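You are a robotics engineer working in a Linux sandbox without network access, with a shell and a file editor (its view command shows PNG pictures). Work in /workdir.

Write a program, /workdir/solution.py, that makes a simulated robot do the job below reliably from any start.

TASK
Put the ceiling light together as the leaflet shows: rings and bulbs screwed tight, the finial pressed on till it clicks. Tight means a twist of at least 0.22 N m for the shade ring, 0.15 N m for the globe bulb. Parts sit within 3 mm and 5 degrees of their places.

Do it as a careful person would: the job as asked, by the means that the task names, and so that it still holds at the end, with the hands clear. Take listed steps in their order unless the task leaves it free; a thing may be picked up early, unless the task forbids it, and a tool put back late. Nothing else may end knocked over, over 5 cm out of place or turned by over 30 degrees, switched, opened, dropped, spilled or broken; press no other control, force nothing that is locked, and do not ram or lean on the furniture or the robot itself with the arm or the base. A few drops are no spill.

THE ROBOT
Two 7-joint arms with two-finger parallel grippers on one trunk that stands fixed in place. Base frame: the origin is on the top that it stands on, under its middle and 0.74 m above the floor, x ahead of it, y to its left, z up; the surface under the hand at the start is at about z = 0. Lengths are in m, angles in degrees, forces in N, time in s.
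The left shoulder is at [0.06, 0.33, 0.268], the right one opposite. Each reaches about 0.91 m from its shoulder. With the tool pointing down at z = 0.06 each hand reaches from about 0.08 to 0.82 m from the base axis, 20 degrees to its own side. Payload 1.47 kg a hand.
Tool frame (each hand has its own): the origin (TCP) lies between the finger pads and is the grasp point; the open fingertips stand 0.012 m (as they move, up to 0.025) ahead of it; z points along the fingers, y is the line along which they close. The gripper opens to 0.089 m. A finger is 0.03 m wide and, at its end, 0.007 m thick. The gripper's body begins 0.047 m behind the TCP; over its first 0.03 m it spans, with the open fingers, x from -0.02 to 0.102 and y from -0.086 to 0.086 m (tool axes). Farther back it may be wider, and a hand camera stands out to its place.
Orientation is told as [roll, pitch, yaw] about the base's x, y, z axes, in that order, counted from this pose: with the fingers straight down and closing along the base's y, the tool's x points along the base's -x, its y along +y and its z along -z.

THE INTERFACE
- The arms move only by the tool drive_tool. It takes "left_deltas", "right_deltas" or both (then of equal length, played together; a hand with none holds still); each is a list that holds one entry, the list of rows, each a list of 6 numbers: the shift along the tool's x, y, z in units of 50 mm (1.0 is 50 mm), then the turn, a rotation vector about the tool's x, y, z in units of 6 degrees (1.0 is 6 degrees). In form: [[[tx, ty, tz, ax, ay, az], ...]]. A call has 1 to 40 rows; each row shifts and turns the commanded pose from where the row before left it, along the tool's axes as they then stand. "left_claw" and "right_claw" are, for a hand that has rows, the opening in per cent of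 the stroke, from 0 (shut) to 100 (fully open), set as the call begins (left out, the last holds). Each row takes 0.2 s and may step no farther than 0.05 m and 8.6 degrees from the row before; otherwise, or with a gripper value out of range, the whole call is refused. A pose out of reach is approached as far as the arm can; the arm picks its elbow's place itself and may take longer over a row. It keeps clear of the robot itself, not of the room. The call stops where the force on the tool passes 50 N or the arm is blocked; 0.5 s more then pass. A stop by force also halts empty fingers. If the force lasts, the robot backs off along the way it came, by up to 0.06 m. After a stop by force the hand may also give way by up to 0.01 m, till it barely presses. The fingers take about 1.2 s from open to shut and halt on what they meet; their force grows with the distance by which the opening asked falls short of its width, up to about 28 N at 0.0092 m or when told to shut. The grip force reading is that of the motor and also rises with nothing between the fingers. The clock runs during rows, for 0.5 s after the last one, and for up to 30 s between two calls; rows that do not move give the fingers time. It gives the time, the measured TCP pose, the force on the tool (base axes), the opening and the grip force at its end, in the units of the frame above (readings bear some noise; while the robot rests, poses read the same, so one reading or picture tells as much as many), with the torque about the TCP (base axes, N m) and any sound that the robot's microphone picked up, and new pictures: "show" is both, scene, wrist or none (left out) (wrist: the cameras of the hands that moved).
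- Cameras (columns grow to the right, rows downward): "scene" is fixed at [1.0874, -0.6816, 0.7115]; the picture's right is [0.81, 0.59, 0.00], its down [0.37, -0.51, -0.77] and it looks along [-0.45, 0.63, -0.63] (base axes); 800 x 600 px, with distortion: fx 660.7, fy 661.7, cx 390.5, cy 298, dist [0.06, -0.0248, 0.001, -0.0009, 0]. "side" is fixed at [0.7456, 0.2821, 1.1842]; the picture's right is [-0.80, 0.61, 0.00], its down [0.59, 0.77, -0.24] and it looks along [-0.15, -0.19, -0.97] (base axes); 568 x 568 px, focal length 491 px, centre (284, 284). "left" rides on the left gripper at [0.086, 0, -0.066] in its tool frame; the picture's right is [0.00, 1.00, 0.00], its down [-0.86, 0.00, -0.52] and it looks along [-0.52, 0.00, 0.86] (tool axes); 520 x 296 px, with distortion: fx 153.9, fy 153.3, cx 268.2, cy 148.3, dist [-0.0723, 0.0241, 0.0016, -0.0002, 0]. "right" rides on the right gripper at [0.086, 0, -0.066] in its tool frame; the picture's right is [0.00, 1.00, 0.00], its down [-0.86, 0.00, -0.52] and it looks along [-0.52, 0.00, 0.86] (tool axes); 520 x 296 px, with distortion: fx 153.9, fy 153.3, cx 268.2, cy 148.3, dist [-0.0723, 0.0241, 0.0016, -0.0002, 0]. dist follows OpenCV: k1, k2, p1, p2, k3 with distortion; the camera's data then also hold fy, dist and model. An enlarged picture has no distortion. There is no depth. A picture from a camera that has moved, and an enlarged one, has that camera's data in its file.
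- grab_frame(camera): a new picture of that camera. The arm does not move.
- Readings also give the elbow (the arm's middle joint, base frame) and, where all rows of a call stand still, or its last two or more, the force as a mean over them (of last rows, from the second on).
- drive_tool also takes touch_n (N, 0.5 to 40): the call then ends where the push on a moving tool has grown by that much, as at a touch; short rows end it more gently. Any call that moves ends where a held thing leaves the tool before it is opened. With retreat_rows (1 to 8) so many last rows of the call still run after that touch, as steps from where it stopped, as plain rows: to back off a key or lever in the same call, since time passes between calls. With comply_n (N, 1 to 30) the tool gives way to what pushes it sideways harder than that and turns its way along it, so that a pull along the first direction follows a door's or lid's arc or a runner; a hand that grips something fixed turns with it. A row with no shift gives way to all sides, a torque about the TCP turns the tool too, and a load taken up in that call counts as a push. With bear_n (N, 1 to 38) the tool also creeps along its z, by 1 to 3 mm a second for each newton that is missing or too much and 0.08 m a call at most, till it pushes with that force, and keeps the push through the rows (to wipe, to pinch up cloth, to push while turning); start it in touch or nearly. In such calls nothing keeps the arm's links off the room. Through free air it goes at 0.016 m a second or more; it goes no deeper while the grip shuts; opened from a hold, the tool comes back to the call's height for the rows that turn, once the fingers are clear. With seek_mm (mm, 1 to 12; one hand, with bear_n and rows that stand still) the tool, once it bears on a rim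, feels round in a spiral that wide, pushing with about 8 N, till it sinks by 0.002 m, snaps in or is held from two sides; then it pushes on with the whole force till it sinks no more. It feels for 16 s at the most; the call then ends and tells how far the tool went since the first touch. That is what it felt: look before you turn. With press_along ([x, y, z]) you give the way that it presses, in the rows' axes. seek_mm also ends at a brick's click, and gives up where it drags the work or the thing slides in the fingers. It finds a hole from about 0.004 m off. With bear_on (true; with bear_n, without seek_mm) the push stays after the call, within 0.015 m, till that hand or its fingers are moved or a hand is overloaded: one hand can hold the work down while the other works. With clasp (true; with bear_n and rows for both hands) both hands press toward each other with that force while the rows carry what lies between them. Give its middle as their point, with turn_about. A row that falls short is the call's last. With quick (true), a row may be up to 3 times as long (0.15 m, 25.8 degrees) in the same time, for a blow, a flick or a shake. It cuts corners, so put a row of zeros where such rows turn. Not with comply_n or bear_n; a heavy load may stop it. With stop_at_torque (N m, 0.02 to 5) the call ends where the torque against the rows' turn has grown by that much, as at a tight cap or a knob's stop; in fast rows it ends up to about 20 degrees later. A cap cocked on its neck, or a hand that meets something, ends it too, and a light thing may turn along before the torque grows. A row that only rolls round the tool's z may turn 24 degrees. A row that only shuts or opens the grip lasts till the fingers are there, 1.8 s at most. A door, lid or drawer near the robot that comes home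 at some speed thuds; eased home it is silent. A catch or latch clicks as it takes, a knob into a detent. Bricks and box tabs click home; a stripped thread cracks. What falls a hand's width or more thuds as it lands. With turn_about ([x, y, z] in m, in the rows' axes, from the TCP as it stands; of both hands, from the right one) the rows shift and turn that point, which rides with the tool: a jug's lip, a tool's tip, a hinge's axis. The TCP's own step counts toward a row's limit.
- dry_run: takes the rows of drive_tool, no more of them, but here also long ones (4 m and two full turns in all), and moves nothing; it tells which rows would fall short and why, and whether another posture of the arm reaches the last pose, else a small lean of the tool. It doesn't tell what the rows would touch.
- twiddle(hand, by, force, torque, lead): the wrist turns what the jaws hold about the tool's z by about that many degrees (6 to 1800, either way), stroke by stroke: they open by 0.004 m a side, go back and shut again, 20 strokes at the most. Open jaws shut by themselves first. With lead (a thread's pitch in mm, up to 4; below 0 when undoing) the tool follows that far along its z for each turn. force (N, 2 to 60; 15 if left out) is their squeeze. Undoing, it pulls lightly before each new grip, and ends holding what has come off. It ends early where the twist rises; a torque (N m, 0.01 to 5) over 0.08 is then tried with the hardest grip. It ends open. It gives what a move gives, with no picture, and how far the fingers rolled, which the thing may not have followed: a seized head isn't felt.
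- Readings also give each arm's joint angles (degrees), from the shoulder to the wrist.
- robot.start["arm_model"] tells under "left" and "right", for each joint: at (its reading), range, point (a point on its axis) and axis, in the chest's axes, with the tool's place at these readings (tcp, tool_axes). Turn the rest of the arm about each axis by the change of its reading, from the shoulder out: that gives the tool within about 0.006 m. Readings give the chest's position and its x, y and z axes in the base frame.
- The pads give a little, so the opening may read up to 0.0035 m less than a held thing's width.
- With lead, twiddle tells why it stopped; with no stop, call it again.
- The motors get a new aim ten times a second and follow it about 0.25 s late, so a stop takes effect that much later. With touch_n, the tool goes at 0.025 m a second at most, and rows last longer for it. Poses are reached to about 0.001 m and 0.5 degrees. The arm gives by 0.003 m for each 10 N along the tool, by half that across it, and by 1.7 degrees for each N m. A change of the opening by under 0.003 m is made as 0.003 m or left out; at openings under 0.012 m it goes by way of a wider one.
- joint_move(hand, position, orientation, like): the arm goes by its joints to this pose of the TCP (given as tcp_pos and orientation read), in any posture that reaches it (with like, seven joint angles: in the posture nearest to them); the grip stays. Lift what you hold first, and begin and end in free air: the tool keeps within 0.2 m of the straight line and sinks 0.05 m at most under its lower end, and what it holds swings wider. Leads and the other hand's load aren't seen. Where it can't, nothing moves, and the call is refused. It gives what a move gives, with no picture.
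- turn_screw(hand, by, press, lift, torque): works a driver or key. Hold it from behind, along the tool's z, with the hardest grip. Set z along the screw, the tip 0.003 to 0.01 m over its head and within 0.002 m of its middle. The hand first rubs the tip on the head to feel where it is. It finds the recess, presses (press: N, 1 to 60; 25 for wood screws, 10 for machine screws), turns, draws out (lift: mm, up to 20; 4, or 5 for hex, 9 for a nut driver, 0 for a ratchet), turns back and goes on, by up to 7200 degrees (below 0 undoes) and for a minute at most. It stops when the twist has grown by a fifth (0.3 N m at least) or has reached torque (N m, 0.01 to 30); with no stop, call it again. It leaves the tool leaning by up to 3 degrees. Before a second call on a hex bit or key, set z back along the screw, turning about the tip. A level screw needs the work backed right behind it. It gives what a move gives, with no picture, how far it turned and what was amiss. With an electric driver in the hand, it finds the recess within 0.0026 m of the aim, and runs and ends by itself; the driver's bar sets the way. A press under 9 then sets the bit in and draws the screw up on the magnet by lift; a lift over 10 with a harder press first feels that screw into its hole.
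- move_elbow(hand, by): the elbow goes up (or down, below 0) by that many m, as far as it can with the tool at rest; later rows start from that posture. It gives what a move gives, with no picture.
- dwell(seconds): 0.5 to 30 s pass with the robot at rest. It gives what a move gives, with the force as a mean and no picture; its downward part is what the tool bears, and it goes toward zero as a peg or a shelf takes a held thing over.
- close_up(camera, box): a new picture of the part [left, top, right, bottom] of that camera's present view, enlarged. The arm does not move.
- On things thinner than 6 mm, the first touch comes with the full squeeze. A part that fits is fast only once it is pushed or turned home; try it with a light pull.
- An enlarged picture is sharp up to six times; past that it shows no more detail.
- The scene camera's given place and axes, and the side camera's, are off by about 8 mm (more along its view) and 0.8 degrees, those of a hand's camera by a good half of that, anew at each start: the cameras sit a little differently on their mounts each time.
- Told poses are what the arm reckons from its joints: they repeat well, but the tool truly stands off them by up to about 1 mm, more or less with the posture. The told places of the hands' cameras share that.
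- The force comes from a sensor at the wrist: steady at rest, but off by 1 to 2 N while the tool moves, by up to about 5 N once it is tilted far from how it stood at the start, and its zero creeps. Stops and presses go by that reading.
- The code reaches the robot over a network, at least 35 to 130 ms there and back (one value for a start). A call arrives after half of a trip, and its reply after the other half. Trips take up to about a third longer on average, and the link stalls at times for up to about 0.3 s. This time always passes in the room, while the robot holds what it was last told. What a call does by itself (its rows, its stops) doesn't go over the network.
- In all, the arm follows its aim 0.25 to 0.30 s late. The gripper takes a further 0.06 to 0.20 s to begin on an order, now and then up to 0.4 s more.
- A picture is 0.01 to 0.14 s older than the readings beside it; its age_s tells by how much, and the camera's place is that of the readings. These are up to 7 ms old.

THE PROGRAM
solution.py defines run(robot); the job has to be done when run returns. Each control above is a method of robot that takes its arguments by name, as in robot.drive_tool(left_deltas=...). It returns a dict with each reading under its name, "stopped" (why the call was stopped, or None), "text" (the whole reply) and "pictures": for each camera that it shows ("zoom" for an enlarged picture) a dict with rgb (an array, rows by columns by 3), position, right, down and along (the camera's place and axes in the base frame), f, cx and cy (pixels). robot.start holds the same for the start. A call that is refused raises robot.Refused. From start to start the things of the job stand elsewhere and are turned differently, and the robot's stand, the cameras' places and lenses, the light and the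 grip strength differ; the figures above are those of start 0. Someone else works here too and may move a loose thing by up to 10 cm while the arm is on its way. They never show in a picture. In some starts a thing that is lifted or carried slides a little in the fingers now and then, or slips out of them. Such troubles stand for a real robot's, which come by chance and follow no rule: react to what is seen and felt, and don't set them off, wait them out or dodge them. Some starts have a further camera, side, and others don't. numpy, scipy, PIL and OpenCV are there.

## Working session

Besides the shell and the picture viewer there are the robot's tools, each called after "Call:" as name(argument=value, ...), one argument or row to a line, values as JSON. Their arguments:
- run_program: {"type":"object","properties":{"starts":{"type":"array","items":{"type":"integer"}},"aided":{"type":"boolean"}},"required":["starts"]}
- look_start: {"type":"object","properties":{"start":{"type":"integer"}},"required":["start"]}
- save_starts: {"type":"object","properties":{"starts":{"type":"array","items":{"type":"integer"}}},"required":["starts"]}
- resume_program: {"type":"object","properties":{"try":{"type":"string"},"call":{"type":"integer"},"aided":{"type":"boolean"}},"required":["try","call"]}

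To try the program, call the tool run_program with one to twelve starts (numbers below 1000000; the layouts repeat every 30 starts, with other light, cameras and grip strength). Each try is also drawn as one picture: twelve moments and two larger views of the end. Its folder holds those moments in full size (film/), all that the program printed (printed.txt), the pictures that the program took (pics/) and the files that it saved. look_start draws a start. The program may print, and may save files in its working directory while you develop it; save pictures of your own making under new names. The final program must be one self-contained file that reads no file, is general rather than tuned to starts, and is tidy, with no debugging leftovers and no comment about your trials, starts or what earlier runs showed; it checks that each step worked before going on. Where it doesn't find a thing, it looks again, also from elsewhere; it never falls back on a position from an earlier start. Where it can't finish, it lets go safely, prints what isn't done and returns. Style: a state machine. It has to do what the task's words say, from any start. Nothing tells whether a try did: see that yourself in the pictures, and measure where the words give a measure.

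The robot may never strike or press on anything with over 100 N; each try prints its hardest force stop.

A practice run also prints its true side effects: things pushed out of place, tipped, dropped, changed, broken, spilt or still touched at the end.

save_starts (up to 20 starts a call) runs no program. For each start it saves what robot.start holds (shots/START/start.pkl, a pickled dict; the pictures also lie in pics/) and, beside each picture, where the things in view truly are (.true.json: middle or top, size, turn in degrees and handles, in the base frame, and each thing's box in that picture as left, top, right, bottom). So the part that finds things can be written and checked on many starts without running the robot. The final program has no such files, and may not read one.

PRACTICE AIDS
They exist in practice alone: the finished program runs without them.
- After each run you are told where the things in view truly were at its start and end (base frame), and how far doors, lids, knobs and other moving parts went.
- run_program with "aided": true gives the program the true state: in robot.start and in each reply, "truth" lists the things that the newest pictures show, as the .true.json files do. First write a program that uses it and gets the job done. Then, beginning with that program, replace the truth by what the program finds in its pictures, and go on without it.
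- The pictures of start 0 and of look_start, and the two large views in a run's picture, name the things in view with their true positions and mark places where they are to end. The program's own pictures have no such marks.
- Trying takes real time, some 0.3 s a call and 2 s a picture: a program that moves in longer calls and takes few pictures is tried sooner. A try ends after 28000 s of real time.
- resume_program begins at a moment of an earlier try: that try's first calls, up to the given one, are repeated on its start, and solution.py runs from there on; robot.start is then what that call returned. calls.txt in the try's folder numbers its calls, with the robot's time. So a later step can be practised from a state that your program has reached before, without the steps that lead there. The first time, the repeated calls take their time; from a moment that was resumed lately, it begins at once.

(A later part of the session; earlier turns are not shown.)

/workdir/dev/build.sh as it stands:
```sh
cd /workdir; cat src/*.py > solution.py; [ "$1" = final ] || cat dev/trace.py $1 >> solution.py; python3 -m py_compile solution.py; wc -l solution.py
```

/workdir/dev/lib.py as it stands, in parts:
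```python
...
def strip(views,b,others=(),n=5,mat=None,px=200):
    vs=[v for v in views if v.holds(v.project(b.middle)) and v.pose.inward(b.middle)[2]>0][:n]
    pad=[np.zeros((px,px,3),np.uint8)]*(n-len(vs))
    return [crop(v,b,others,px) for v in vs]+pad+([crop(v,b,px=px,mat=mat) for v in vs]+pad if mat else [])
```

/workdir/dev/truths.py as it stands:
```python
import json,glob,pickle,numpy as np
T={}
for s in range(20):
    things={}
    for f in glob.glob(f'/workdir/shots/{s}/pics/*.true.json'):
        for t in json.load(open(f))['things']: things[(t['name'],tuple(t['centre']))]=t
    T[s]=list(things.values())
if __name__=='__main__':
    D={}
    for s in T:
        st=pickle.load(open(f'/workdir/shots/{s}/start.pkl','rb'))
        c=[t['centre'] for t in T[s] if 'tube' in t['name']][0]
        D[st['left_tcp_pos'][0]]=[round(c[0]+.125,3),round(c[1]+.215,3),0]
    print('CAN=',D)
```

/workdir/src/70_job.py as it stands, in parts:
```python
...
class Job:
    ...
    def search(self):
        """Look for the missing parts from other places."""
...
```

```bash
cd /workdir && export OMP_NUM_THREADS=1; (timeout 570 python3 -u dev/fake.py 0 > tmp/f0.txt 2>&1 & timeout 570 python3 -u dev/fake.py 2 > tmp/f2.txt 2>&1; wait); for f in 0 2; do grep -E "PICK|SETB|!!|Error|File|Not fitted|put together|cpu|tighten" tmp/f$f.txt | cut -c1-170 | uniq | tail -n 40; done
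```

```text
== PICK socket sleeve right [ 579.4 -154.7   29.1] tilt 0 cost 2.0 lean 0>0 yaw -105 open 0.069
== PICK socket sleeve right [ 677.4 -223.4   29. ] tilt 0 cost 2.7 lean 0>0 yaw -105 open 0.069
== PICK socket sleeve right [ 498.4 -207.9   29.2] tilt 1 cost 4.2 lean 0>0 yaw -150 open 0.069
== PICK stem tube right [ 425.5 -185.2   53. ] tilt 0 cost 3.9 lean 0>0 yaw -135 open 0.038
== PICK finial left [669.6 461.5  23.3] tilt 93 cost 5.4 lean 50>1 yaw -179 open 0.042
   !!BUMP drive [550.   29.9 171.3]
   !!BUMP drive [550.   29.9 167.3]
== PICK enamel shade left [435.4 457.7  27.2] tilt 0 cost 0.2 lean 15>-75 yaw -165 open 0.025
== PICK enamel shade right [ 412.3 -362.1   27.2] tilt 0 cost 0.2 lean 15>180 yaw 90 open 0.025
== PICK enamel shade right [ 670.6 -353.5   27.2] tilt 0 cost 0.7 lean 15>-45 yaw 45 open 0.025
== PICK shade ring left [679.7 325.6  20.1] tilt 0 cost 3.2 lean 0>0 yaw -135 open 0.072
   tighten True [np.float64(0.18), np.float64(0.24), np.float64(0.3), np.float64(0.36)] z 0.0972
== PICK shade ring left [568.7 421.1  20.1] tilt 0 cost 4.1 lean 0>0 yaw -165 open 0.072
   tighten True [np.float64(0.18), np.float64(0.24), np.float64(0.3), np.float64(0.36)] z 0.0971
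== PICK shade ring left [573.9 323.1  20.1] tilt 0 cost 4.9 lean 0>0 yaw -120 open 0.072
   tighten True [np.float64(0.18), np.float64(0.24), np.float64(0.3), np.float64(0.36)] z 0.0971
== PICK globe bulb left [565.  235.1  50.1] tilt 1 cost 3.3 lean 0>0 yaw 150 open 0.065
   tighten True [np.float64(0.18), np.float64(0.24)] z 0.1366
== PICK globe bulb left [497.9 267.7  31.3] tilt 78 cost 10.5 lean 50>-76 yaw -76 open 0.065
== PICK globe bulb left [596.9 111.4 116.1] tilt 1 cost 2.7 lean 0>0 yaw 180 open 0.065
   tighten True [np.float64(0.18), np.float64(0.24)] z 0.1366
== PICK globe bulb right [431.  210.2  32.3] tilt 78 cost 14.9 lean 26>92 yaw -42 open 0.065
== PICK globe bulb right [597.5 -51.2 115.8] tilt 0 cost 2.9 lean 0>0 yaw -165 open 0.065
   tighten True [np.float64(0.18), np.float64(0.24)] z 0.1364
The light is put together.
cpu 119.317087137 pictures 210
== PICK socket sleeve right [ 711.  -167.4   29. ] tilt 0 cost 2.0 lean 0>0 yaw -90 open 0.069
== PICK socket sleeve right [ 587.9 -185.2   29. ] tilt 0 cost 2.7 lean 0>0 yaw -90 open 0.069
== PICK socket sleeve right [ 505.8 -185.1   29.1] tilt 0 cost 4.2 lean 0>0 yaw -45 open 0.069
== PICK stem tube right [ 424.8 -184.9   53. ] tilt 0 cost 4.0 lean 0>0 yaw -30 open 0.038
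== PICK finial left [724.5 409.4  23.1] tilt 95 cost 7.7 lean 0>0 yaw -145 open 0.042
   !!BUMP drive [550.1  30.  171.2]
   !!BUMP drive [550.1  30.  167.2]
== PICK enamel shade right [ 420.6 -382.1   27.2] tilt 0 cost 0.2 lean 15>-180 yaw 90 open 0.025
== PICK enamel shade left [432.1 415.1  27.2] tilt 0 cost 0.2 lean 15>180 yaw -90 open 0.025
== PICK enamel shade right [ 636.9 -291.3   27.2] tilt 0 cost 0.5 lean 15>46 yaw 135 open 0.025
== PICK shade ring left [567.4 409.7  20.1] tilt 0 cost 3.1 lean 0>0 yaw -105 open 0.072
   tighten True [np.float64(0.18), np.float64(0.24), np.float64(0.3), np.float64(0.36)] z 0.0971
== PICK shade ring left [595.2 324.7  20.1] tilt 0 cost 4.1 lean 0>0 yaw -165 open 0.072
   tighten True [np.float64(0.18), np.float64(0.24), np.float64(0.3), np.float64(0.36)] z 0.0971
== PICK shade ring left [519.1 223.8  20. ] tilt 0 cost 7.1 lean 0>0 yaw 165 open 0.062
   tighten True [np.float64(0.18), np.float64(0.24), np.float64(0.3), np.float64(0.36)] z 0.0971
== PICK globe bulb left [665.2 234.7  50. ] tilt 0 cost 2.4 lean 0>0 yaw 165 open 0.065
   tighten True [np.float64(0.18), np.float64(0.24)] z 0.1366
== PICK globe bulb left [424.2 292.9  31.2] tilt 78 cost 8.8 lean 40>-75 yaw -75 open 0.065
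== PICK globe bulb left [455.8  30.1 116.1] tilt 0 cost 4.1 lean 0>0 yaw -165 open 0.065
   tighten True [np.float64(0.18), np.float64(0.24)] z 0.1365
== PICK globe bulb right [437.2 209.2  31.3] tilt 78 cost 12.4 lean 43>-10 yaw 136 open 0.065
== PICK globe bulb right [596.9 -51.5 115.9] tilt 0 cost 2.9 lean 0>0 yaw 135 open 0.065
   tighten True [np.float64(0.18), np.float64(0.24)] z 0.1367
The light is put together.
cpu 121.333496196 pictures 210
```

```bash
cd /workdir && sh dev/build.sh
```

```text
1677 solution.py
```

Call:
run_program(
  starts=[0,1,2,3],
  aided=true,
)

```text
start 0: the program ran to its end; ended at 1564 s after 914 calls; force stops 0; side effects: none; picture: runs/015_start0/film.png
truly, at the start (base frame, m): socket sleeve middle [0.677, -0.224, 0.029], turned -97.0 degrees; enamel shade middle [0.67, -0.354, 0.028], turned -174.0 degrees; socket sleeve middle [0.579, -0.155, 0.029], turned 167.0 degrees; enamel shade middle [0.412, -0.362, 0.028], turned 81.0 degrees; socket sleeve middle [0.498, -0.208, 0.029], turned 48.0 degrees; enamel shade middle [0.436, 0.458, 0.028], turned -39.0 degrees; stem tube middle [0.425, -0.185, 0.053], turned 90.0 degrees; shade ring middle [0.574, 0.323, 0.02], turned 4.0 degrees; shade ring middle [0.569, 0.421, 0.02], turned 92.0 degrees; shade ring middle [0.68, 0.325, 0.02], turned 90.0 degrees; globe bulb middle [0.431, 0.211, 0.031], turned -75.0 degrees; globe bulb middle [0.565, 0.235, 0.05], turned 90.0 degrees; globe bulb middle [0.498, 0.268, 0.031], turned 66.0 degrees; finial middle [0.67, 0.461, 0.023], turned -35.0 degrees; light leaflet middle [0.213, 0.012, 0.133], turned 101.0 degrees; lamp canopy middle [0.55, 0.03, 0.068], turned 90.0 degrees
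truly, at the end (base frame, m): socket sleeve middle [0.458, 0.032, 0.049], turned -38.0 degrees; enamel shade middle [0.456, 0.032, 0.081], turned -55.0 degrees; socket sleeve middle [0.599, 0.112, 0.049], turned -103.0 degrees; enamel shade middle [0.599, -0.051, 0.081], turned 21.0 degrees; socket sleeve middle [0.598, -0.051, 0.049], turned 34.0 degrees; enamel shade middle [0.6, 0.112, 0.081], turned -68.0 degrees; stem tube middle [0.552, 0.031, 0.073], turned 86.0 degrees; shade ring middle [0.597, -0.051, 0.077], turned 163.0 degrees; shade ring middle [0.458, 0.032, 0.077], turned -126.0 degrees; shade ring middle [0.6, 0.112, 0.077], turned 175.0 degrees; globe bulb middle [0.598, -0.051, 0.108], turned -37.0 degrees; globe bulb middle [0.6, 0.112, 0.109], turned -63.0 degrees; globe bulb middle [0.498, 0.27, 0.031], turned 66.0 degrees; finial middle [0.552, 0.031, 0.131], turned 47.0 degrees; drop cloth middle [0.222, 0.59, 0.025], its own corners [[0.142, 0.687, 0.007], [0.19, 0.593, 0.001], [0.141, 0.512, 0.04], [0.304, 0.586, 0.003]], 16% lying open

start 1: the program ran to its end; ended at 1691 s after 984 calls; force stops 0; side effects: none; picture: runs/015_start1/film.png
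truly, at the start (base frame, m): socket sleeve middle [0.692, -0.229, 0.029], turned -52.0 degrees; enamel shade middle [0.666, -0.468, 0.026], turned 72.0 degrees; socket sleeve middle [0.588, -0.235, 0.029], turned 90.0 degrees; enamel shade middle [0.423, -0.39, 0.028], turned -171.0 degrees; socket sleeve middle [0.505, -0.26, 0.029], turned 94.0 degrees; enamel shade middle [0.467, 0.335, 0.028], turned 90.0 degrees; stem tube middle [0.425, -0.235, 0.053], turned 90.0 degrees; shade ring middle [0.577, 0.263, 0.02], turned 175.0 degrees; shade ring middle [0.652, 0.433, 0.016], turned 29.0 degrees; shade ring middle [0.68, 0.275, 0.02], turned 90.0 degrees; globe bulb middle [0.665, 0.185, 0.05], turned 90.0 degrees; globe bulb middle [0.565, 0.185, 0.05], turned 90.0 degrees; globe bulb middle [0.465, 0.185, 0.05], turned 90.0 degrees; finial middle [0.68, 0.362, 0.029], turned 90.0 degrees; light leaflet middle [0.226, -0.033, 0.133], turned 90.0 degrees; lamp canopy middle [0.55, -0.02, 0.068], turned 90.0 degrees
truly, at the end (base frame, m): socket sleeve middle [0.457, -0.018, 0.049], turned -52.0 degrees; enamel shade middle [0.456, -0.018, 0.081], turned 158.0 degrees; socket sleeve middle [0.596, -0.102, 0.049], turned 84.0 degrees; enamel shade middle [0.596, -0.101, 0.081], turned 138.0 degrees; socket sleeve middle [0.599, 0.061, 0.049], turned 154.0 degrees; enamel shade middle [0.6, 0.06, 0.081], turned 149.0 degrees; stem tube middle [0.55, -0.02, 0.073], turned 64.0 degrees; shade ring middle [0.456, -0.018, 0.077], turned -31.0 degrees; shade ring middle [0.599, 0.06, 0.077], turned 51.0 degrees; shade ring middle [0.596, -0.102, 0.077], turned -110.0 degrees; globe bulb middle [0.665, 0.185, 0.05], turned 90.0 degrees; globe bulb middle [0.599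, 0.06, 0.109], turned -64.0 degrees; globe bulb middle [0.457, -0.018, 0.108], turned -16.0 degrees; finial middle [0.55, -0.02, 0.131], turned 50.0 degrees; drop cloth middle [0.222, 0.54, 0.025], its own corners [[0.142, 0.637, 0.007], [0.19, 0.543, 0.001], [0.141, 0.462, 0.04], [0.304, 0.536, 0.003]], 16% lying open

start 2: the program ran to its end; ended at 894 s after 583 calls; force stops 0; side effects: none; picture: runs/015_start2/film.png
truly, at the start (base frame, m): socket sleeve middle [0.711, -0.167, 0.029], turned 141.0 degrees; enamel shade middle [0.637, -0.291, 0.028], turned 90.0 degrees; socket sleeve middle [0.588, -0.185, 0.029], turned 90.0 degrees; enamel shade middle [0.421, -0.382, 0.028], turned -171.0 degrees; socket sleeve middle [0.506, -0.185, 0.029], turned 90.0 degrees; enamel shade middle [0.432, 0.415, 0.028], turned -115.0 degrees; stem tube middle [0.425, -0.185, 0.053], turned 90.0 degrees; shade ring middle [0.595, 0.325, 0.02], turned 90.0 degrees; shade ring middle [0.567, 0.41, 0.02], turned 173.0 degrees; shade ring middle [0.519, 0.224, 0.02], turned -145.0 degrees; globe bulb middle [0.665, 0.235, 0.05], turned 90.0 degrees; globe bulb middle [0.424, 0.293, 0.031], turned 127.0 degrees; globe bulb middle [0.437, 0.209, 0.031], turned -79.0 degrees; finial middle [0.724, 0.41, 0.023], turned 48.0 degrees; light leaflet middle [0.208, -0.038, 0.133], turned 82.0 degrees; lamp canopy middle [0.55, 0.03, 0.068], turned 90.0 degrees
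truly, at the end (base frame, m): socket sleeve middle [0.456, 0.031, 0.049], turned -145.0 degrees; enamel shade middle [0.456, 0.032, 0.081], turned 134.0 degrees; socket sleeve middle [0.599, 0.112, 0.049], turned 44.0 degrees; enamel shade middle [0.596, -0.051, 0.081], turned 142.0 degrees; socket sleeve middle [0.597, -0.051, 0.049], turned 75.0 degrees; enamel shade middle [0.598, 0.112, 0.081], turned -55.0 degrees; stem tube middle [0.549, 0.031, 0.073], turned 79.0 degrees; shade ring middle [0.598, 0.112, 0.077], turned 157.0 degrees; shade ring middle [0.456, 0.032, 0.077], turned -53.0 degrees; shade ring middle [0.596, -0.051, 0.077], turned -19.0 degrees; globe bulb middle [0.456, 0.032, 0.109], turned -98.0 degrees; globe bulb middle [0.598, 0.112, 0.109], turned 100.0 degrees; globe bulb middle [0.596, -0.051, 0.109], turned -65.0 degrees; finial middle [0.55, 0.031, 0.131], turned 103.0 degrees; drop cloth middle [0.222, 0.59, 0.025], its own corners [[0.142, 0.687, 0.007], [0.19, 0.593, 0.001], [0.141, 0.512, 0.04], [0.304, 0.586, 0.003]], 16% lying open

start 3: the program ran to its end; ended at 847 s after 557 calls; force stops 0; side effects: none; picture: runs/015_start3/film.png
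truly, at the start (base frame, m): socket sleeve middle [0.719, -0.198, 0.029], turned 7.0 degrees; enamel shade middle [0.649, -0.38, 0.028], turned 30.0 degrees; socket sleeve middle [0.601, -0.197, 0.029], turned -93.0 degrees; enamel shade middle [0.44, -0.296, 0.028], turned -91.0 degrees; socket sleeve middle [0.506, -0.185, 0.029], turned 90.0 degrees; enamel shade middle [0.412, 0.436, 0.028], turned 169.0 degrees; stem tube middle [0.425, -0.185, 0.053], turned 90.0 degrees; shade ring middle [0.595, 0.325, 0.02], turned 90.0 degrees; shade ring middle [0.606, 0.507, 0.008], turned 90.0 degrees; shade ring middle [0.68, 0.325, 0.02], turned 90.0 degrees; globe bulb middle [0.665, 0.235, 0.05], turned 90.0 degrees; globe bulb middle [0.605, 0.255, 0.031], turned -3.0 degrees; globe bulb middle [0.413, 0.29, 0.031], turned 157.0 degrees; finial middle [0.686, 0.449, 0.023], turned -43.0 degrees; light leaflet middle [0.202, -0.059, 0.133], turned 95.0 degrees; lamp canopy middle [0.55, 0.03, 0.068], turned 90.0 degrees
truly, at the end (base frame, m): socket sleeve middle [0.456, 0.033, 0.049], turned -7.0 degrees; enamel shade middle [0.457, 0.032, 0.081], turned 149.0 degrees; socket sleeve middle [0.595, -0.052, 0.049], turned -79.0 degrees; enamel shade middle [0.595, -0.052, 0.081], turned -152.0 degrees; socket sleeve middle [0.598, 0.11, 0.049], turned 134.0 degrees; enamel shade middle [0.599, 0.11, 0.081], turned 168.0 degrees; stem tube middle [0.55, 0.031, 0.073], turned 130.0 degrees; shade ring middle [0.598, 0.111, 0.077], turned 144.0 degrees; shade ring middle [0.455, 0.032, 0.077], turned -100.0 degrees; shade ring middle [0.595, -0.052, 0.077], turned -112.0 degrees; globe bulb middle [0.455, 0.032, 0.109], turned -95.0 degrees; globe bulb middle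 [0.598, 0.111, 0.109], turned -16.0 degrees; globe bulb middle [0.595, -0.052, 0.109], turned 171.0 degrees; finial middle [0.549, 0.03, 0.131], turned 94.0 degrees; drop cloth middle [0.222, 0.59, 0.025], its own corners [[0.142, 0.687, 0.007], [0.19, 0.593, 0.001], [0.141, 0.512, 0.04], [0.304, 0.586, 0.003]], 16% lying open
```

```bash
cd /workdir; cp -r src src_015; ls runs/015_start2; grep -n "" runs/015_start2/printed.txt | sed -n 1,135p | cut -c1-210
```

```text
calls.txt
film
film.png
log.pkl
pics
printed.txt
solution.py
1: [0s #1] survey
2:   found enamel shade at [ 637.4 -290.8   27.2] err [ 0.4  0.2 -0.8] tilt 0.3/0 sup 0.73
3:   found enamel shade at [431.2 416.   27.4] err [-0.8  1.  -0.6] tilt 0.5/0 sup 0.74
4:   found enamel shade at [ 420.4 -381.9   27.4] err [-0.6  0.1 -0.6] tilt 0.4/0 sup 0.71
5:   found globe bulb at [436.3 209.6  31.3] err [-0.7  0.6  0.3] tilt 78.1/78 sup 0.51
6:   found globe bulb at [664.7 235.3  50. ] err [-0.3  0.3  0. ] tilt 0.4/0 sup 0.25
7:   found globe bulb at [423.9 293.4  31.3] err [-0.1  0.4  0.3] tilt 78.3/78 sup 0.55
8:   found socket sleeve at [ 588.4 -185.2   29.1] err [ 0.4 -0.2  0.1] tilt 0.3/0 sup 0.37
9:   found socket sleeve at [ 506.1 -184.9   29.1] err [0.1 0.1 0.1] tilt 0.2/0 sup 0.65
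10:   found socket sleeve at [ 711.7 -167.2   29.1] err [ 0.7 -0.2  0.1] tilt 0.2/0 sup 0.47
11:   found shade ring at [519.3 225.   20.3] err [0.3 1.  0.3] tilt 0.7/0 sup 0.73
12:   found shade ring at [594.8 325.5  20.2] err [-0.2  0.5  0.2] tilt 0.5/0 sup 0.80
13:   found shade ring at [566.9 410.6  20.1] err [-0.1  0.6  0.1] tilt 0.3/0 sup 0.84
14:   found stem tube at [ 424.5 -185.1   53. ] err [-0.5 -0.1  0. ] tilt 0.2/0 sup 0.30
15:   found finial at [724.2 411.3  23.9] err [0.2 1.3 0.9] tilt 97.9/93 sup 0.45
16:   lamp [549.8  30.4  12. ] leaflet 1 missing [0, 0, 0, 0, 0, 0] [(array([-4.8,  5.6,  2.7]), array([-0.3, -0. , -0. ])), (array([-3.8,  2.5,  0.8]), array([-0.8, -0.1,  0. ])), (array([ 0.1, -0.5, 13.3]), a
17: [45s #32] choose
18:== PICK socket sleeve right [ 506.1 -184.9   29.1] tilt 0 cost 2.0 lean 0>0 yaw -120 open 0.069
19: [45s #32] approach
20:   follow at [ 506.4 -185.1   29.1] err [ 0.4 -0.1  0.1] tilt 0.2/0 sup 0.80
21:   follow at [ 506.2 -185.3   29.1] err [ 0.2 -0.3  0.1] tilt 0.3/0 sup 0.79
22: [73s #40] grasp
23: [81s #43] carry
24:   load [ 0.1  0.1 11.1] slant 0.3 w 0.05 at [ 506.3 -185.3  189. ] err [ 0.3 -0.3  1. ] tilt 0.2/0 sup 0.80
25:   register 0.92 yaw -0.0 at [550.2  30.1  68.6] err [0.2 0.1 0.6] tilt 0.0/0
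26:   load [-0.   0.2 10.9] slant 0.4 w 0.05 at [596.5 -51.9 128.7] err [0.5 0.1 1.7] tilt 0.2/0 sup 0.87
27: [89s #52] insert
28:     #52 {'touch_n': 4} z 0.0664 F [0.0, -0.4, 0.4] Tz -0.01 w 0.05 ['stopped in row 21 (right hand): the force on the tool changed by as much as was asked; the commanded pose now ']
29:   inserted 0.9 lean 1>135 yaw -135 post [ 47.  -81.4]
30: [94s #53] release
31: [98s #55] check
32:   register 0.84 yaw 0.1 at [550.4  30.1  68.4] err [0.4 0.1 0.4] tilt 0.0/0
33:   checked at [598.1 -51.   49.5] err [0.1 0.  0.5] tilt 0.5/0 off [0.6 0.3 0.1] sup 0.66 fastened False fitted 1
34: [98s #58] choose
35:== PICK socket sleeve right [ 711.7 -167.2   29.1] tilt 0 cost 2.8 lean 0>0 yaw -120 open 0.069
36: [98s #58] approach
37:   follow at [ 711.4 -167.3   29.1] err [ 0.4 -0.3  0.1] tilt 0.2/0 sup 0.80
38:   follow at [ 711.1 -167.6   29.1] err [ 0.1 -0.6  0.1] tilt 0.4/0 sup 0.78
39: [108s #66] grasp
40: [116s #69] carry
41:   load [ 0.7  0.2 11. ] slant 0.2 w 0.0493 at [ 711.6 -167.   188.9] err [0.6 0.  1.9] tilt 0.2/0 sup 0.91
42:   register 0.87 yaw 0.1 at [550.3  30.5  68.6] err [0.3 0.5 0.6] tilt 0.0/0
43:   load [ 0.6  0.4 11.3] slant 0.1 w 0.0493 at [456.1  29.8 128.9] err [0.1 0.8 0.9] tilt 0.2/0 sup 0.93
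44: [121s #76] insert
45:     #76 {'touch_n': 4} z 0.0666 F [0.3, -0.2, 0.1] Tz 0.0 w 0.0493 ['stopped in row 22 (right hand): the force on the tool changed by as much as was asked; the commanded pose now ']
46:   inserted 0.7 lean 0>-45 yaw -45 post [-94.   0.]
47: [126s #77] release
48: [130s #79] check
49:   register 0.86 yaw 0.1 at [550.3  30.5  68.5] err [0.3 0.5 0.5] tilt 0.0/0
50:   checked at [456.5  30.   49.7] err [0.5 0.  0.7] tilt 0.7/0 off [ 0.2 -0.4  0.2] sup 0.67 fastened False fitted 2
51: [130s #82] choose
52:== PICK socket sleeve right [ 588.4 -185.2   29.1] tilt 0 cost 4.2 lean 0>0 yaw -90 open 0.069
53: [130s #82] approach
54:   follow at [ 588.2 -185.1   29.1] err [ 0.2 -0.1  0.1] tilt 0.3/0 sup 0.82
55:   follow at [ 588.1 -185.5   29. ] err [ 0.1 -0.5  0. ] tilt 0.1/0 sup 0.80
56: [137s #90] grasp
57: [145s #93] carry
58:   load [ 1.3  0.2 10.5] slant 0.2 w 0.05 at [ 588.1 -185.1  188.7] err [0.1 0.9 1.7] tilt 0.1/0 sup 0.86
59:   register 0.83 yaw 0.0 at [550.   29.8  68.4] err [-0.  -0.2  0.4] tilt 0.0/0
60:   load [ 0.5  0.6 10.8] slant 0.3 w 0.05 at [597.2 110.7 128.5] err [ 0.2 -0.3  1.5] tilt 0.5/0 sup 0.76
61: [151s #100] insert
62:     #100 {'touch_n': 4} z 0.0667 F [0.5, -0.2, 0.2] Tz 0.0 w 0.05 ['stopped in row 22 (right hand): the force on the tool changed by as much as was asked; the commanded pose now ']
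63:   inserted 1.5 lean 0>0 yaw -135 post [47.  81.4]
64: [156s #101] release
65: [159s #103] check
66:   register 0.81 yaw 0.0 at [550.2  30.1  68.3] err [0.2 0.1 0.3] tilt 0.0/0
67:   checked at [597.7 111.6  49.2] err [-0.3 -0.4  0.2] tilt 0.8/0 off [ 0.5  0.1 -0. ] sup 0.63 fastened False fitted 3
68: [159s #106] choose
69:== PICK stem tube right [ 424.5 -185.1   53. ] tilt 0 cost 3.9 lean 0>0 yaw 120 open 0.038
70: [159s #106] approach
71:   follow at [ 424.5 -184.7   53. ] err [-0.5  0.3  0. ] tilt 0.1/0 sup 0.95
72:   follow at [ 424.3 -184.5   53. ] err [-0.7  0.5  0. ] tilt 0.1/0 sup 0.96
73: [167s #114] grasp
74: [175s #117] carry
75:   load [-1.6  0.4 12.7] slant 1.5 w 0.0173 at [ 423.4 -184.1  211.2] err [-1.6  1.9  0.2] tilt 1.3/0 sup 0.89
76:   register 0.77 yaw -0.0 at [549.6  29.7  68.4] err [-0.4 -0.3  0.4] tilt 0.0/0
77:   load [-0.7  0.4 12.3] slant 1.3 w 0.0173 at [550.4  29.8 185.7] err [-0.6  0.8 -0.3] tilt 0.2/1 sup 0.88
78: [182s #124] insert
79:     #124 {'touch_n': 4} z 0.1065 F [0.1, 0.1, 0.2] Tz 0.0 w 0.0167 ['stopped in row 28 (right hand): the force on the tool changed by as much as was asked; the commanded pose now ']
80:   inserted -0.2 lean 1>124 yaw 105 post [0. 0.]
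81: [188s #125] release
82: [192s #127] check
83:   register 0.74 yaw -0.0 at [549.6  30.1  68.4] err [-0.4  0.1  0.4] tilt 0.0/0
84:   checked at [548.8  30.5  72.9] err [-0.2  0.5 -0.1] tilt 0.1/0 off [-0.8  0.4 -0.5] sup 0.84 fastened False fitted 4
85: [192s #130] choose
86:== PICK finial left [724.2 411.3  23.9] tilt 98 cost 5.8 lean 50>-57 yaw -57 open 0.042
87: [192s #130] approach
88:   follow at [722.5 413.6  23.5] err [-1.5  3.6  0.5] tilt 93.4/93 sup 0.89
89:   follow at [722.2 413.2  23.6] err [-1.8  3.2  0.6] tilt 96.2/93 sup 0.66
90: [201s #139] grasp
91: [209s #142] carry
92:   load [ 6.8  0.5 20.8] slant 44.9 w 0.0221 at [723.9 411.6 191.2] err [-0.1  0.6  0.2] tilt 94.8/93 sup 0.89
93:   register 0.74 yaw 0.0 at [548.8  31.9  67.8] err [-1.2  1.9 -0.2] tilt 0.0/0
94:   load [ 4.6  1.5 20.3] slant 45.0 w 0.0218 at [548.5  32.6 159.3] err [-1.5  2.6  0.3] tilt 3.6/5 sup 0.76
95: [217s #149] insert
96:     #149 {'touch_n': 4} z 0.1465 F [0.1, 0.0, 0.9] Tz -0.02 w 0.0218 ['stopped in row 11 (left hand): the force on the tool changed by as much as was asked; the commanded pose now l']
97:   inserted 1.6 lean 45>-89 yaw 88 post [0. 0.]
98: [220s #150] release
99: [223s #152] check
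100:   register 0.73 yaw 0.1 at [548.3  31.8  67.8] err [-1.7  1.8 -0.2] tilt 0.0/0
101:   checked at [548.5  31.7 130.7] err [-1.5  1.7 -1.3] tilt 4.3/0 off [ 0.2 -0.1  0.4] sup 0.71 fastened False fitted 4
102: [223s #155] press
103:   register 0.70 yaw 0.1 at [548.7  31.   68.2] err [-1.3  1.   0.2] tilt 0.0/0
104:     #161 {'touch_n': 4} z 0.1727 F [-0.2, 0.0, 0.7] Tz -0.01 w 0.0 ['stopped in row 9 (left hand): the force on the tool changed by as much as was asked; the commanded pose now li']
105:     #165 {} z 0.1715 F [1.1, -0.5, 2.7] Tz -0.01 w 0.0 ['heard: snap']
106: [241s #167] check
107:   register 0.76 yaw 0.1 at [548.8  30.8  68.3] err [-1.2  0.8  0.3] tilt 0.0/0
108:   checked at [549.1  31.3 129.5] err [-0.9  1.3 -1.5] tilt 3.6/0 off [ 0.3  0.5 -1.3] sup 0.60 fastened False fitted 4
109: [241s #170] press
110:   register 0.77 yaw 0.1 at [549.   30.7  68.3] err [-1.   0.7  0.3] tilt 0.0/0
111:     #177 {'touch_n': 4} z 0.1714 F [-0.6, 0.0, 0.4] Tz -0.01 w 0.0 ['stopped in row 9 (left hand): the force on the tool changed by as much as was asked; the commanded pose now li']
112: [253s #180] check
113:   register 0.77 yaw 0.1 at [549.1  30.8  68.4] err [-0.9  0.8  0.4] tilt 0.0/0
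114:   checked at [548.8  31.2 129.8] err [-1.2  1.2 -1.2] tilt 1.4/0 off [-0.3  0.4 -1.1] sup 0.58 fastened True fitted 5
115: [253s #183] choose
116:== PICK enamel shade right [ 420.4 -381.9   27.4] tilt 0 cost 0.2 lean 15>-165 yaw 105 open 0.025
117: [253s #183] approach
118:   follow at [ 420.3 -381.5   27.4] err [-0.7  0.5 -0.6] tilt 0.7/0 sup 0.78
119:   follow at [ 420.  -381.3   27.4] err [-1.   0.7 -0.6] tilt 0.4/0 sup 0.61
120: [265s #192] grasp
121: [272s #195] carry
122:   load [-1.3 61.3 28.2] slant 13.5 w 0.0061 at [ 421.6 -379.8  189.1] err [-0.4  0.2  1.1] tilt 1.8/1 sup 0.65
123:   register 0.84 yaw 0.2 at [549.9  30.7  68.4] err [-0.1  0.7  0.4] tilt 0.0/0
124:   load [-1.  61.6 28.1] slant 13.4 w 0.0061 at [596.  -50.5 127.1] err [-0.   0.5  1.1] tilt 0.2/1 sup 0.75
125: [278s #202] insert
126:     #202 {'touch_n': 4} z 0.1101 F [0.4, -0.1, -0.2] Tz -0.01 w 0.0061 ['stopped in row 15 (right hand): the force on the tool changed by as much as was asked; the commanded pose now ']
127:   inserted 0.7 lean 14>148 yaw 60 post [ 47.  -81.4]
128: [282s #203] release
129: [285s #205] check
130:   register 0.73 yaw 0.1 at [549.7  30.5  68.1] err [-0.3  0.5  0.1] tilt 0.0/0
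131:   checked at [597.2 -50.5  83.2] err [-0.8  0.5  1.2] tilt 0.4/0 off [0.4 0.3 2. ] sup 0.82 fastened False fitted 6
132: [285s #208] choose
133:== PICK enamel shade left [431.2 416.   27.4] tilt 0 cost 0.2 lean 15>149 yaw -120 open 0.025
134: [285s #208] approach
135:   follow at [432.3 415.4  27.3] err [ 0.3  0.4 -0.7] tilt 0.7/0 sup 0.75
```

```bash
cd /workdir && cat > dev/show.py <<'EOF'
"""show.py RUNPREFIX [starts] [-a]: one line per pick (only unusual ones without -a)"""
import sys,re,glob
al='-a' in sys.argv;args=[a for a in sys.argv[1:] if a!='-a']
def vec(s,k):
    m=re.search(k+r' ?\[([^\]]*)\]',s);return [float(x) for x in m.group(1).replace(',',' ').split()] if m else None
def mag(s,k):
    v=vec(s,k);return f'{(v[0]**2+v[1]**2)**.5:.1f}' if v else ''
def g(p,s):
    m=re.search(p,s);return m.group(1) if m else ''
for d in sorted(glob.glob(f'/workdir/runs/{args[0]}_start*'),key=lambda d:int(d.split('start')[1])):
    if args[1:] and d.split('start')[1] not in args[1:]: continue
    rows=[['']];t='';tw=[];low=[]
    for l in open(d+'/printed.txt'):
        l=l.replace('np.float64(','').rstrip();s=l.strip();r=rows[-1];sup=g(r'sup 0?([\d.]+)',s)
        if not s: continue
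        if re.match(r'\[\d+s',s):
            t=g(r'(#\d+)',s)
            if s.split()[-1] in('search','press','survey','relocate'): r.append(s.split()[-1]+('!' if s.endswith(('search','relocate')) else ''))
        elif s.startswith('== PICK'): rows.append([t+' '+g(r'(\w+ [lr])\w+ \[',s)+' '+','.join(f'{x:.0f}' for x in vec(s,''))+' t'+g(r'tilt (\d+)',s)+' l'+g(r'lean (\d+)',s)])
        elif s.startswith('lamp'): r.append(g(r'(leaflet.*?\])',s))
        elif s.startswith('follow'): r.append('f'+('None' if 'None' in s else mag(s,'err'))+'/'+sup+'!'*(float(sup)<.5))
        elif s.startswith('found') and len(rows)>1: r.append('found!'+s.split(' at ')[0][-6:]+' '+','.join(f'{x:.0f}' for x in vec(s,'at'))+' e'+mag(s,'err'))
        elif s.startswith('found') and mag(s,'err') and float(mag(s,'err'))>3: r.append('!'+s[:90])
        elif s.startswith('load'): r.append('L'+mag(s,'err')+'/'+sup+'!'*(float(sup)<.5))
        elif s.startswith('register'):
            if float(s.split()[1])<.55: r.append('reg!'+s.split()[1])
        elif s.startswith('inserted'): r.append('ins'+s.split()[1]+' l'+g(r'lean (\d+)',s))
        elif s.startswith('tighten'):
            v=re.findall(r'-?\d\.\d+',s.split(' z ')[0]);r.append(f"T{s.split()[1][0]}{len(v)}:{v[-1] if v else ''}"+'!'*('False' in s));tw+=v[-1:]
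        elif s.startswith('checked'): r.append('chk'+mag(s,'off')+f",{vec(s,'off')[2]} t"+g(r'tilt ([\d.]+)',s)+'/'+sup+' n'+s.split()[-1]+'!'*(float(sup)<.45))
        elif 'SETBACK' in s or 'REFUSED' in s: r.append('!'+t+s[7:110])
        elif s.startswith('#'):
            if 'seek_mm' in s: r.append('seek!'+g(r"\['.*?: (.{0,25})",s))
            elif 'heard' in s: r.append(g(r'heard: (\w+)',s)+'!'*('snap' not in s))
            elif 'as much as was asked' not in s and 'torque grew' not in s: r.append('!'+s.split()[0]+g(r"\['(.*)",s)[:110])
        elif not s.startswith('found'): r.append('!'+s[:160])
    print('=====',d[14:],'twists',*tw)
    prev=None
    for r in rows:
        o=[]
        for x in r:
            if not o or re.sub(r'#\d+','',x)!=re.sub(r'#\d+','',o[-1]): o.append(x)
        x=' '.join(o)
        if al or '!' in x: print(x[:600])
EOF
python3 dev/show.py 015 2 3 -a;  python3 dev/show.py 015 0 1 -a
```

```text
===== 015_start2 twists 0.49 0.36 0.3 0.26 0.2 0.2
 survey leaflet 1 missing [0, 0, 0, 0, 0, 0]
#32 sleeve r 506,-185,29 t0 l0 f0.4/.80 f0.4/.79 L0.4/.80 L0.5/.87 ins0.9 l1 chk0.7,0.1 t0.5/.66 n1
#58 sleeve r 712,-167,29 t0 l0 f0.5/.80 f0.6/.78 L0.6/.91 L0.8/.93 ins0.7 l0 chk0.4,0.2 t0.7/.67 n2
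#82 sleeve r 588,-185,29 t0 l0 f0.2/.82 f0.5/.80 L0.9/.86 L0.4/.76 ins1.5 l0 chk0.5,-0.0 t0.8/.63 n3
#106 tube r 424,-185,53 t0 l0 f0.6/.95 f0.9/.96 L2.5/.89 L1.0/.88 ins-0.2 l1 chk0.9,-0.5 t0.1/.84 n4
#130 finial l 724,411,24 t98 l50 f3.9/.89 f3.7/.66 L0.6/.89 L3.0/.76 ins1.6 l45 chk0.2,0.4 t4.3/.71 n4 press snap chk0.6,-1.3 t3.6/.60 n4 press chk0.5,-1.1 t1.4/.58 n5
#183 shade r 420,-382,27 t0 l15 f0.9/.78 f1.2/.61 L0.4/.65 L0.5/.75 ins0.7 l14 chk0.5,2.0 t0.4/.82 n6
#208 shade l 431,416,27 t0 l15 f0.5/.75 f0.3/.66 L1.3/.49! L0.9/.70 ins0.6 l14 chk0.1,1.4 t0.3/.71 n7
#233 shade r 637,-291,27 t0 l15 f0.6/.79 f0.9/.63 L1.4/.60 L0.9/.59 ins1.7 l14 chk1.2,1.1 t0.4/.77 n8
#258 ring l 595,326,20 t0 l0 f0.5/.72 f0.1/.62 L0.7/.66 L1.8/.80 ins0.1 l0 TT8:0.49 chk0.9,-1.3 t0.1/.66 n9
#309 ring l 567,411,20 t0 l0 f0.7/.68 fNone/.00! !#309 approach the shade ring doesn't lie as it did found!e ring 471,433,20 e0.6
#322 ring l 471,433,20 t0 l0 f1.1/.65 f1.5/.61 L1.1/.83 L1.8/.67 ins0.3 l1 TT7:0.36 chk0.4,-1.0 t0.3/.65 n10
#371 ring l 519,225,20 t1 l0 f1.1/.62 f1.8/.59 L0.7/.90 L1.1/.75 ins0.3 l1 TT2:0.3 chk0.4,-1.1 t0.2/.65 n11
#415 bulb l 665,235,50 t0 l0 f1.0/.94 f1.2/.79 L1.2/.77 L1.9/.84 ins1.2 l1 TT5:0.26 chk0.9,-0.2 t3.3/.84 n12
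#457 bulb l 424,293,31 t78 l30 f1.1/.86 f1.4/.89 L1.2/.49! L2.1/.86 ins1.6 l50 chk0.4,7.7 t0.4/.86 n12
#481 bulb l 597,113,117 t0 l0 f1.7/.80 L2.1/.71 TT3:0.2 chk1.7,-0.7 t3.5/.84 n13
#521 bulb r 436,210,31 t78 l43 f1.8/.88 f1.9/.87 L2.0/.79 L0.7/.83 ins0.7 l39 chk0.1,7.8 t0.2/.84 n13
#547 bulb r 597,-52,117 t0 l0 f0.2/.74 f0.1/.75 L0.8/.76 TT4:0.2 chk1.5,-1.8 t3.8/.64 n14 !The light is put together. !cpu 109.452201701 sim 893.7
===== 015_start3 twists 0.33 0.65 0.54 0.23 0.27 0.21
 survey leaflet 1 missing [0, 0, 0, 0, 0, 0]
#32 sleeve r 601,-197,30 t1 l0 f0.2/.84 f0.9/.87 L0.5/.84 L0.7/.80 ins1.5 l1 chk0.3,0.2 t0.7/.67 n1
#56 sleeve r 720,-198,29 t0 l0 f0.4/.88 f1.0/.85 L1.5/.64 L0.4/.83 ins1.3 l1 chk0.8,0.0 t0.8/.67 n2
#80 sleeve r 506,-185,30 t2 l0 f0.3/.80 f0.1/.83 L0.4/.91 L0.7/.65 ins1.2 l0 chk0.7,-0.4 t0.8/.73 n3
#104 tube r 424,-186,53 t1 l0 f0.6/.87 f2.1/.81 L2.0/.88 L1.1/.84 ins0.3 l1 chk0.6,0.1 t0.2/.88 n4
#128 finial l 687,450,24 t97 l50 f1.2/.75 f1.0/.72 L1.1/.89 L1.9/.68 seek![-0.0002, 0.0007, -0.0066 ins0.4 l49 chk0.5,1.5 t0.2/.66 n4 press snap chk0.5,-1.5 t1.9/.69 n5
#168 shade l 411,436,27 t1 l15 f0.9/.76 f0.9/.61 L0.1/.56 L0.5/.65 ins0.2 l14 chk1.0,0.8 t0.9/.67 n6
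#195 shade r 440,-296,27 t1 l15 f1.8/.73 f1.7/.57 L2.5/.59 L1.1/.58 ins1.1 l14 chk0.2,0.9 t0.4/.66 n7
#220 shade r 650,-380,28 t1 l15 f1.8/.71 f1.3/.55 L1.8/.67 L1.1/.59 ins0.7 l14 chk1.0,1.2 t0.4/.66 n8
#244 ring l 595,325,20 t1 l0 f0.9/.57 f0.8/.53 L0.4/.83 L1.0/.62 ins0.1 l0 TT1:0.33 chk0.3,-0.6 t1.5/.52 n9
#287 ring l 606,507,8 t1 l0 f1.1/.56 f0.4/.59 L1.1/.92 L1.5/.72 ins-0.1 l0 TT6:0.65 chk0.1,-0.3 t0.2/.62 n10
#334 ring l 681,325,20 t0 l0 f1.0/.56 f0.7/.64 L0.1/.89 L0.8/.77 ins0.6 l0 TT3:0.54 chk0.2,0.1 t0.3/.66 n11
#380 bulb l 665,235,50 t0 l0 f0.7/.89 f0.7/.81 L1.1/.80 L1.2/.56 ins1.0 l1 TT5:0.23 chk0.8,0.3 t2.3/.77 n12
#425 bulb l 413,290,31 t78 l40 f2.4/.88 f2.5/.94 L4.0/.47! L1.3/.46! seek![-0.0015, -0.0001, -0.007 ins1.4 l42 chk0.1,7.8 t0.4/.86 n12
#450 bulb r 594,-53,117 t0 l0 f1.6/.69 f1.6/.68 L3.7/.63 TT5:0.27 chk1.4,0.2 t3.7/.80 n13
#488 bulb l 605,255,31 t78 l38 f1.9/.82 f2.0/.81 L3.5/.40! L1.4/.56 ins0.5 l52 chk1.0,8.5 t0.5/.81 n13
#514 bulb l 599,108,117 t0 l0 f2.1/.64 f2.0/.63 L0.3/.58 L0.8/.66 ins0.5 l6 TT5:0.21 chk2.2,1.5 t3.6/.76 n14 !The light is put together. !cpu 98.083131254 sim 846.9
===== 015_start0 twists 0.35 0.64 0.38 0.21
 survey leaflet 1 missing [0, 0, 0, 0, 0, 0]
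#32 sleeve r 499,-209,29 t0 l0 f1.5/.82 f1.6/.85 L2.2/.66 L0.8/.67 seek![-0.0006, 0.0, -0.027]',  ins-0.8 l4 chk0.6,-0.4 t1.5/.73 n1
#58 sleeve r 678,-225,29 t0 l0 f1.6/.84 f1.9/.83 L1.0/.88 L0.8/.63 ins0.6 l0 chk0.6,0.2 t0.5/.70 n2
#83 sleeve r 580,-156,29 t1 l0 f1.5/.83 f1.5/.85 L2.2/.61 L0.5/.88 ins1.0 l0 chk0.5,0.0 t0.7/.57 n3
#107 tube r 425,-186,53 t0 l0 f1.1/.94 f1.6/.94 L1.1/.89 L0.5/.91 ins0.6 l1 chk0.5,-0.2 t0.4/.82 n4
#132 finial l 672,460,23 t88 l50 f1.9/.85 f1.9/.87 L1.4/.87 L1.7/.85 ins1.9 l43 chk0.2,1.6 t0.3/.81 n4 press snap chk0.1,0.5 t0.8/.67 n5
#171 shade l 436,458,28 t1 l14 f0.3/.61 f0.5/.52 L1.0/.62 L0.8/.50 ins0.7 l14 chk0.4,-1.0 t1.3/.53 n6
#197 shade r 412,-362,28 t1 l16 f0.9/.75 f0.8/.60 L0.1/.63 L0.7/.62 ins-0.0 l13 chk1.3,1.4 t0.6/.70 n7
#222 shade r 671,-355,27 t0 l15 f0.4/.77 f0.6/.63 L0.8/.65 L0.6/.48! ins1.2 l14 chk1.3,0.3 t1.5/.55 n8
#246 ring l 681,325,20 t0 l0 f0.8/.66 f0.9/.59 L1.0/.73 L0.4/.82 ins0.1 l0 TT1:0.35 chk0.7,-0.8 t0.5/.57 n9
#289 ring l 570,421,20 t0 l0 f1.2/.61 f0.8/.67 L1.3/.87 L0.7/.81 ins0.3 l0 TT7:0.64 chk0.8,-1.1 t0.7/.56 n10
#339 ring l 575,323,20 t0 l0 f1.4/.53 f0.4/.64 L0.7/.87 L0.8/.79 ins0.7 l0 TT2:0.38 chk0.4,-0.8 t0.4/.65 n11
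#383 bulb l 566,235,50 t1 l0 f0.7/.90 f0.4/.84 L0.6/.87 L0.4/.86 ins0.8 l1 TT3:0.21 chk0.9,0.1 t2.6/.88 n12
#423 bulb r 431,211,31 t78 l50 f1.1/.84 f1.1/.85 L1.1/.85 L0.9/.78 ins-2.9 l33 chk1.4,0.3 t1.0/.90 n12
#449 bulb r 597,-54,110 t1 l0 f0.9/.85 f0.6/.83 L1.4/.86 chk0.4,-0.8 t0.5/.85 n12
#503 bulb r 598,-52,109 t1 l0 f1.4/.88 f1.2/.89 L1.8/.82 chk0.5,-0.8 t0.2/.85 n12
#552 bulb r 599,-52,109 t0 l0 f1.3/.86 f1.0/.86 L1.3/.70 chk0.6,-1.0 t0.5/.90 n12
#600 bulb r 599,-52,109 t0 l0 f1.0/.90 f0.9/.90 L1.7/.74 chk0.7,-1.1 t0.5/.91 n12
#647 bulb r 599,-52,108 t0 l0 f1.1/.83 f1.2/.84 L2.0/.78 chk0.6,-1.0 t0.5/.91 n12
#696 bulb r 599,-52,109 t0 l0 f0.7/.83 f0.8/.82 L1.1/.85 chk0.5,-0.7 t0.2/.89 n12
#750 bulb r 599,-52,109 t0 l0 f0.6/.89 f0.6/.88 L1.3/.89 chk0.4,-0.6 t0.2/.88 n12
#805 bulb r 599,-52,109 t0 l0 f0.3/.86 f0.2/.85 L0.3/.87 chk0.4,-0.6 t0.2/.88 n12
#860 bulb r 599,-51,109 t0 l0 f0.3/.84 f0.5/.83 L0.6/.87 chk0.1,-0.6 t0.3/.89 n12 !Not fitted: 2 x globe bulb. Last trouble: check: the globe bulb isn't home yet !cpu 121.290195006 sim 1564.2
===== 015_start1 twists 0.63 0.33 0.31 0.2
 survey leaflet 1 missing [0, 0, 0, 0, 0, 0]
#32 sleeve r 588,-235,29 t0 l0 f0.4/.85 f0.1/.87 L0.5/.92 L0.2/.91 ins1.3 l0 chk0.8,-0.3 t0.7/.70 n1
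#57 sleeve r 693,-229,29 t0 l0 f0.5/.86 f0.3/.87 L0.9/.90 L0.4/.92 ins0.4 l0 chk0.7,0.1 t0.8/.75 n2
#81 sleeve r 505,-260,29 t0 l0 f0.4/.84 f0.9/.81 L0.4/.91 L0.4/.94 ins0.3 l0 chk0.8,-0.3 t0.6/.69 n3
#109 tube r 425,-235,53 t0 l0 f0.1/.93 f0.5/.90 L3.0/.83 L0.9/.80 ins1.0 l1 chk0.6,-0.2 t0.1/.91 n4
#133 finial l 680,363,29 t1 l0 f1.1/.43! f0.6/.55 L0.9/.84 L1.3/.86 ins1.5 l0 chk0.6,-0.1 t1.2/.69 n4 press chk0.3,1.0 t0.6/.72 n4 press chk0.4,0.9 t0.9/.74 n4 press snap chk0.3,-0.3 t1.2/.73 n4 press chk0.3,-1.3 t1.0/.65 n5
#218 shade r 423,-390,27 t0 l15 f0.6/.78 f0.9/.66 L1.2/.63 L1.1/.67 ins0.4 l13 chk1.4,1.1 t0.5/.73 n6
#243 shade l 466,336,27 t1 l15 f1.0/.71 f1.5/.54 L0.7/.62 L0.5/.61 ins-1.4 l16 chk0.6,1.1 t0.3/.66 n7
#270 shade r 667,-468,25 t15 l18 f0.7/.88 f0.9/.73 L1.1/.72 L0.5/.67 ins1.6 l14 chk0.9,1.0 t0.5/.70 n8
#296 ring l 652,434,17 t19 l19 f0.6/.59 f0.6/.61 L2.1/.72 L0.4/.82 ins-0.4 l0 TT1:0.63 chk0.8,-0.9 t0.3/.65 n9
#339 ring l 577,264,20 t1 l0 f0.8/.67 f1.1/.75 L0.7/.89 L1.1/.74 ins1.0 l1 TT2:0.33 chk1.0,-1.0 t0.1/.64 n10
#383 ring l 680,276,20 t0 l0 f0.7/.69 f1.0/.67 L0.9/.89 L0.9/.69 ins0.4 l1 TT7:0.31 chk0.7,-1.2 t0.4/.66 n11
#432 bulb l 565,186,50 t0 l0 f1.9/.93 f1.7/.84 L1.1/.86 L0.2/.88 ins0.8 l1 TT5:0.2 chk0.6,0.2 t0.7/.85 n12
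#473 bulb l 464,187,50 t0 l0 f1.4/.92 f1.1/.84 L1.0/.87 L0.7/.86 ins-3.6 l1 chk0.6,-0.5 t1.6/.76 n12
#526 bulb l 455,-17,109 t2 l0 f0.8/.79 f0.5/.86 L1.5/.79 chk0.5,-0.6 t1.8/.78 n12
#575 bulb l 455,-18,109 t2 l0 f0.8/.85 f1.0/.83 L1.3/.82 chk0.3,-0.4 t0.5/.89 n12
#624 bulb l 456,-18,109 t0 l0 f0.9/.89 f0.7/.88 L1.6/.79 chk0.5,-0.6 t1.7/.78 n12
#672 bulb l 455,-18,109 t2 l0 f1.7/.87 f1.8/.82 L1.4/.71 chk1.2,-0.4 t0.2/.88 n12
#720 bulb l 454,-17,109 t0 l0 f1.5/.84 f1.4/.83 L1.1/.78 chk0.6,-0.5 t1.4/.80 n12
#768 bulb l 455,-17,109 t1 l0 f1.1/.88 f1.0/.88 L0.9/.86 chk0.7,-0.6 t2.6/.79 n12
#820 bulb l 456,-17,109 t3 l0 f0.5/.89 f0.7/.86 L0.9/.87 chk0.4,-0.6 t1.6/.79 n12
#876 bulb l 456,-17,109 t2 l0 f1.2/.86 f1.0/.85 L0.9/.88 chk0.6,-0.4 t0.4/.86 n12
#930 bulb l 456,-18,109 t0 l0 f0.1/.86 f0.2/.85 L0.6/.70 chk0.6,-0.5 t1.5/.79 n12 !Not fitted: 2 x globe bulb. Last trouble: check: the globe bulb isn't home yet !cpu 113.679842003 sim 1691.4
```

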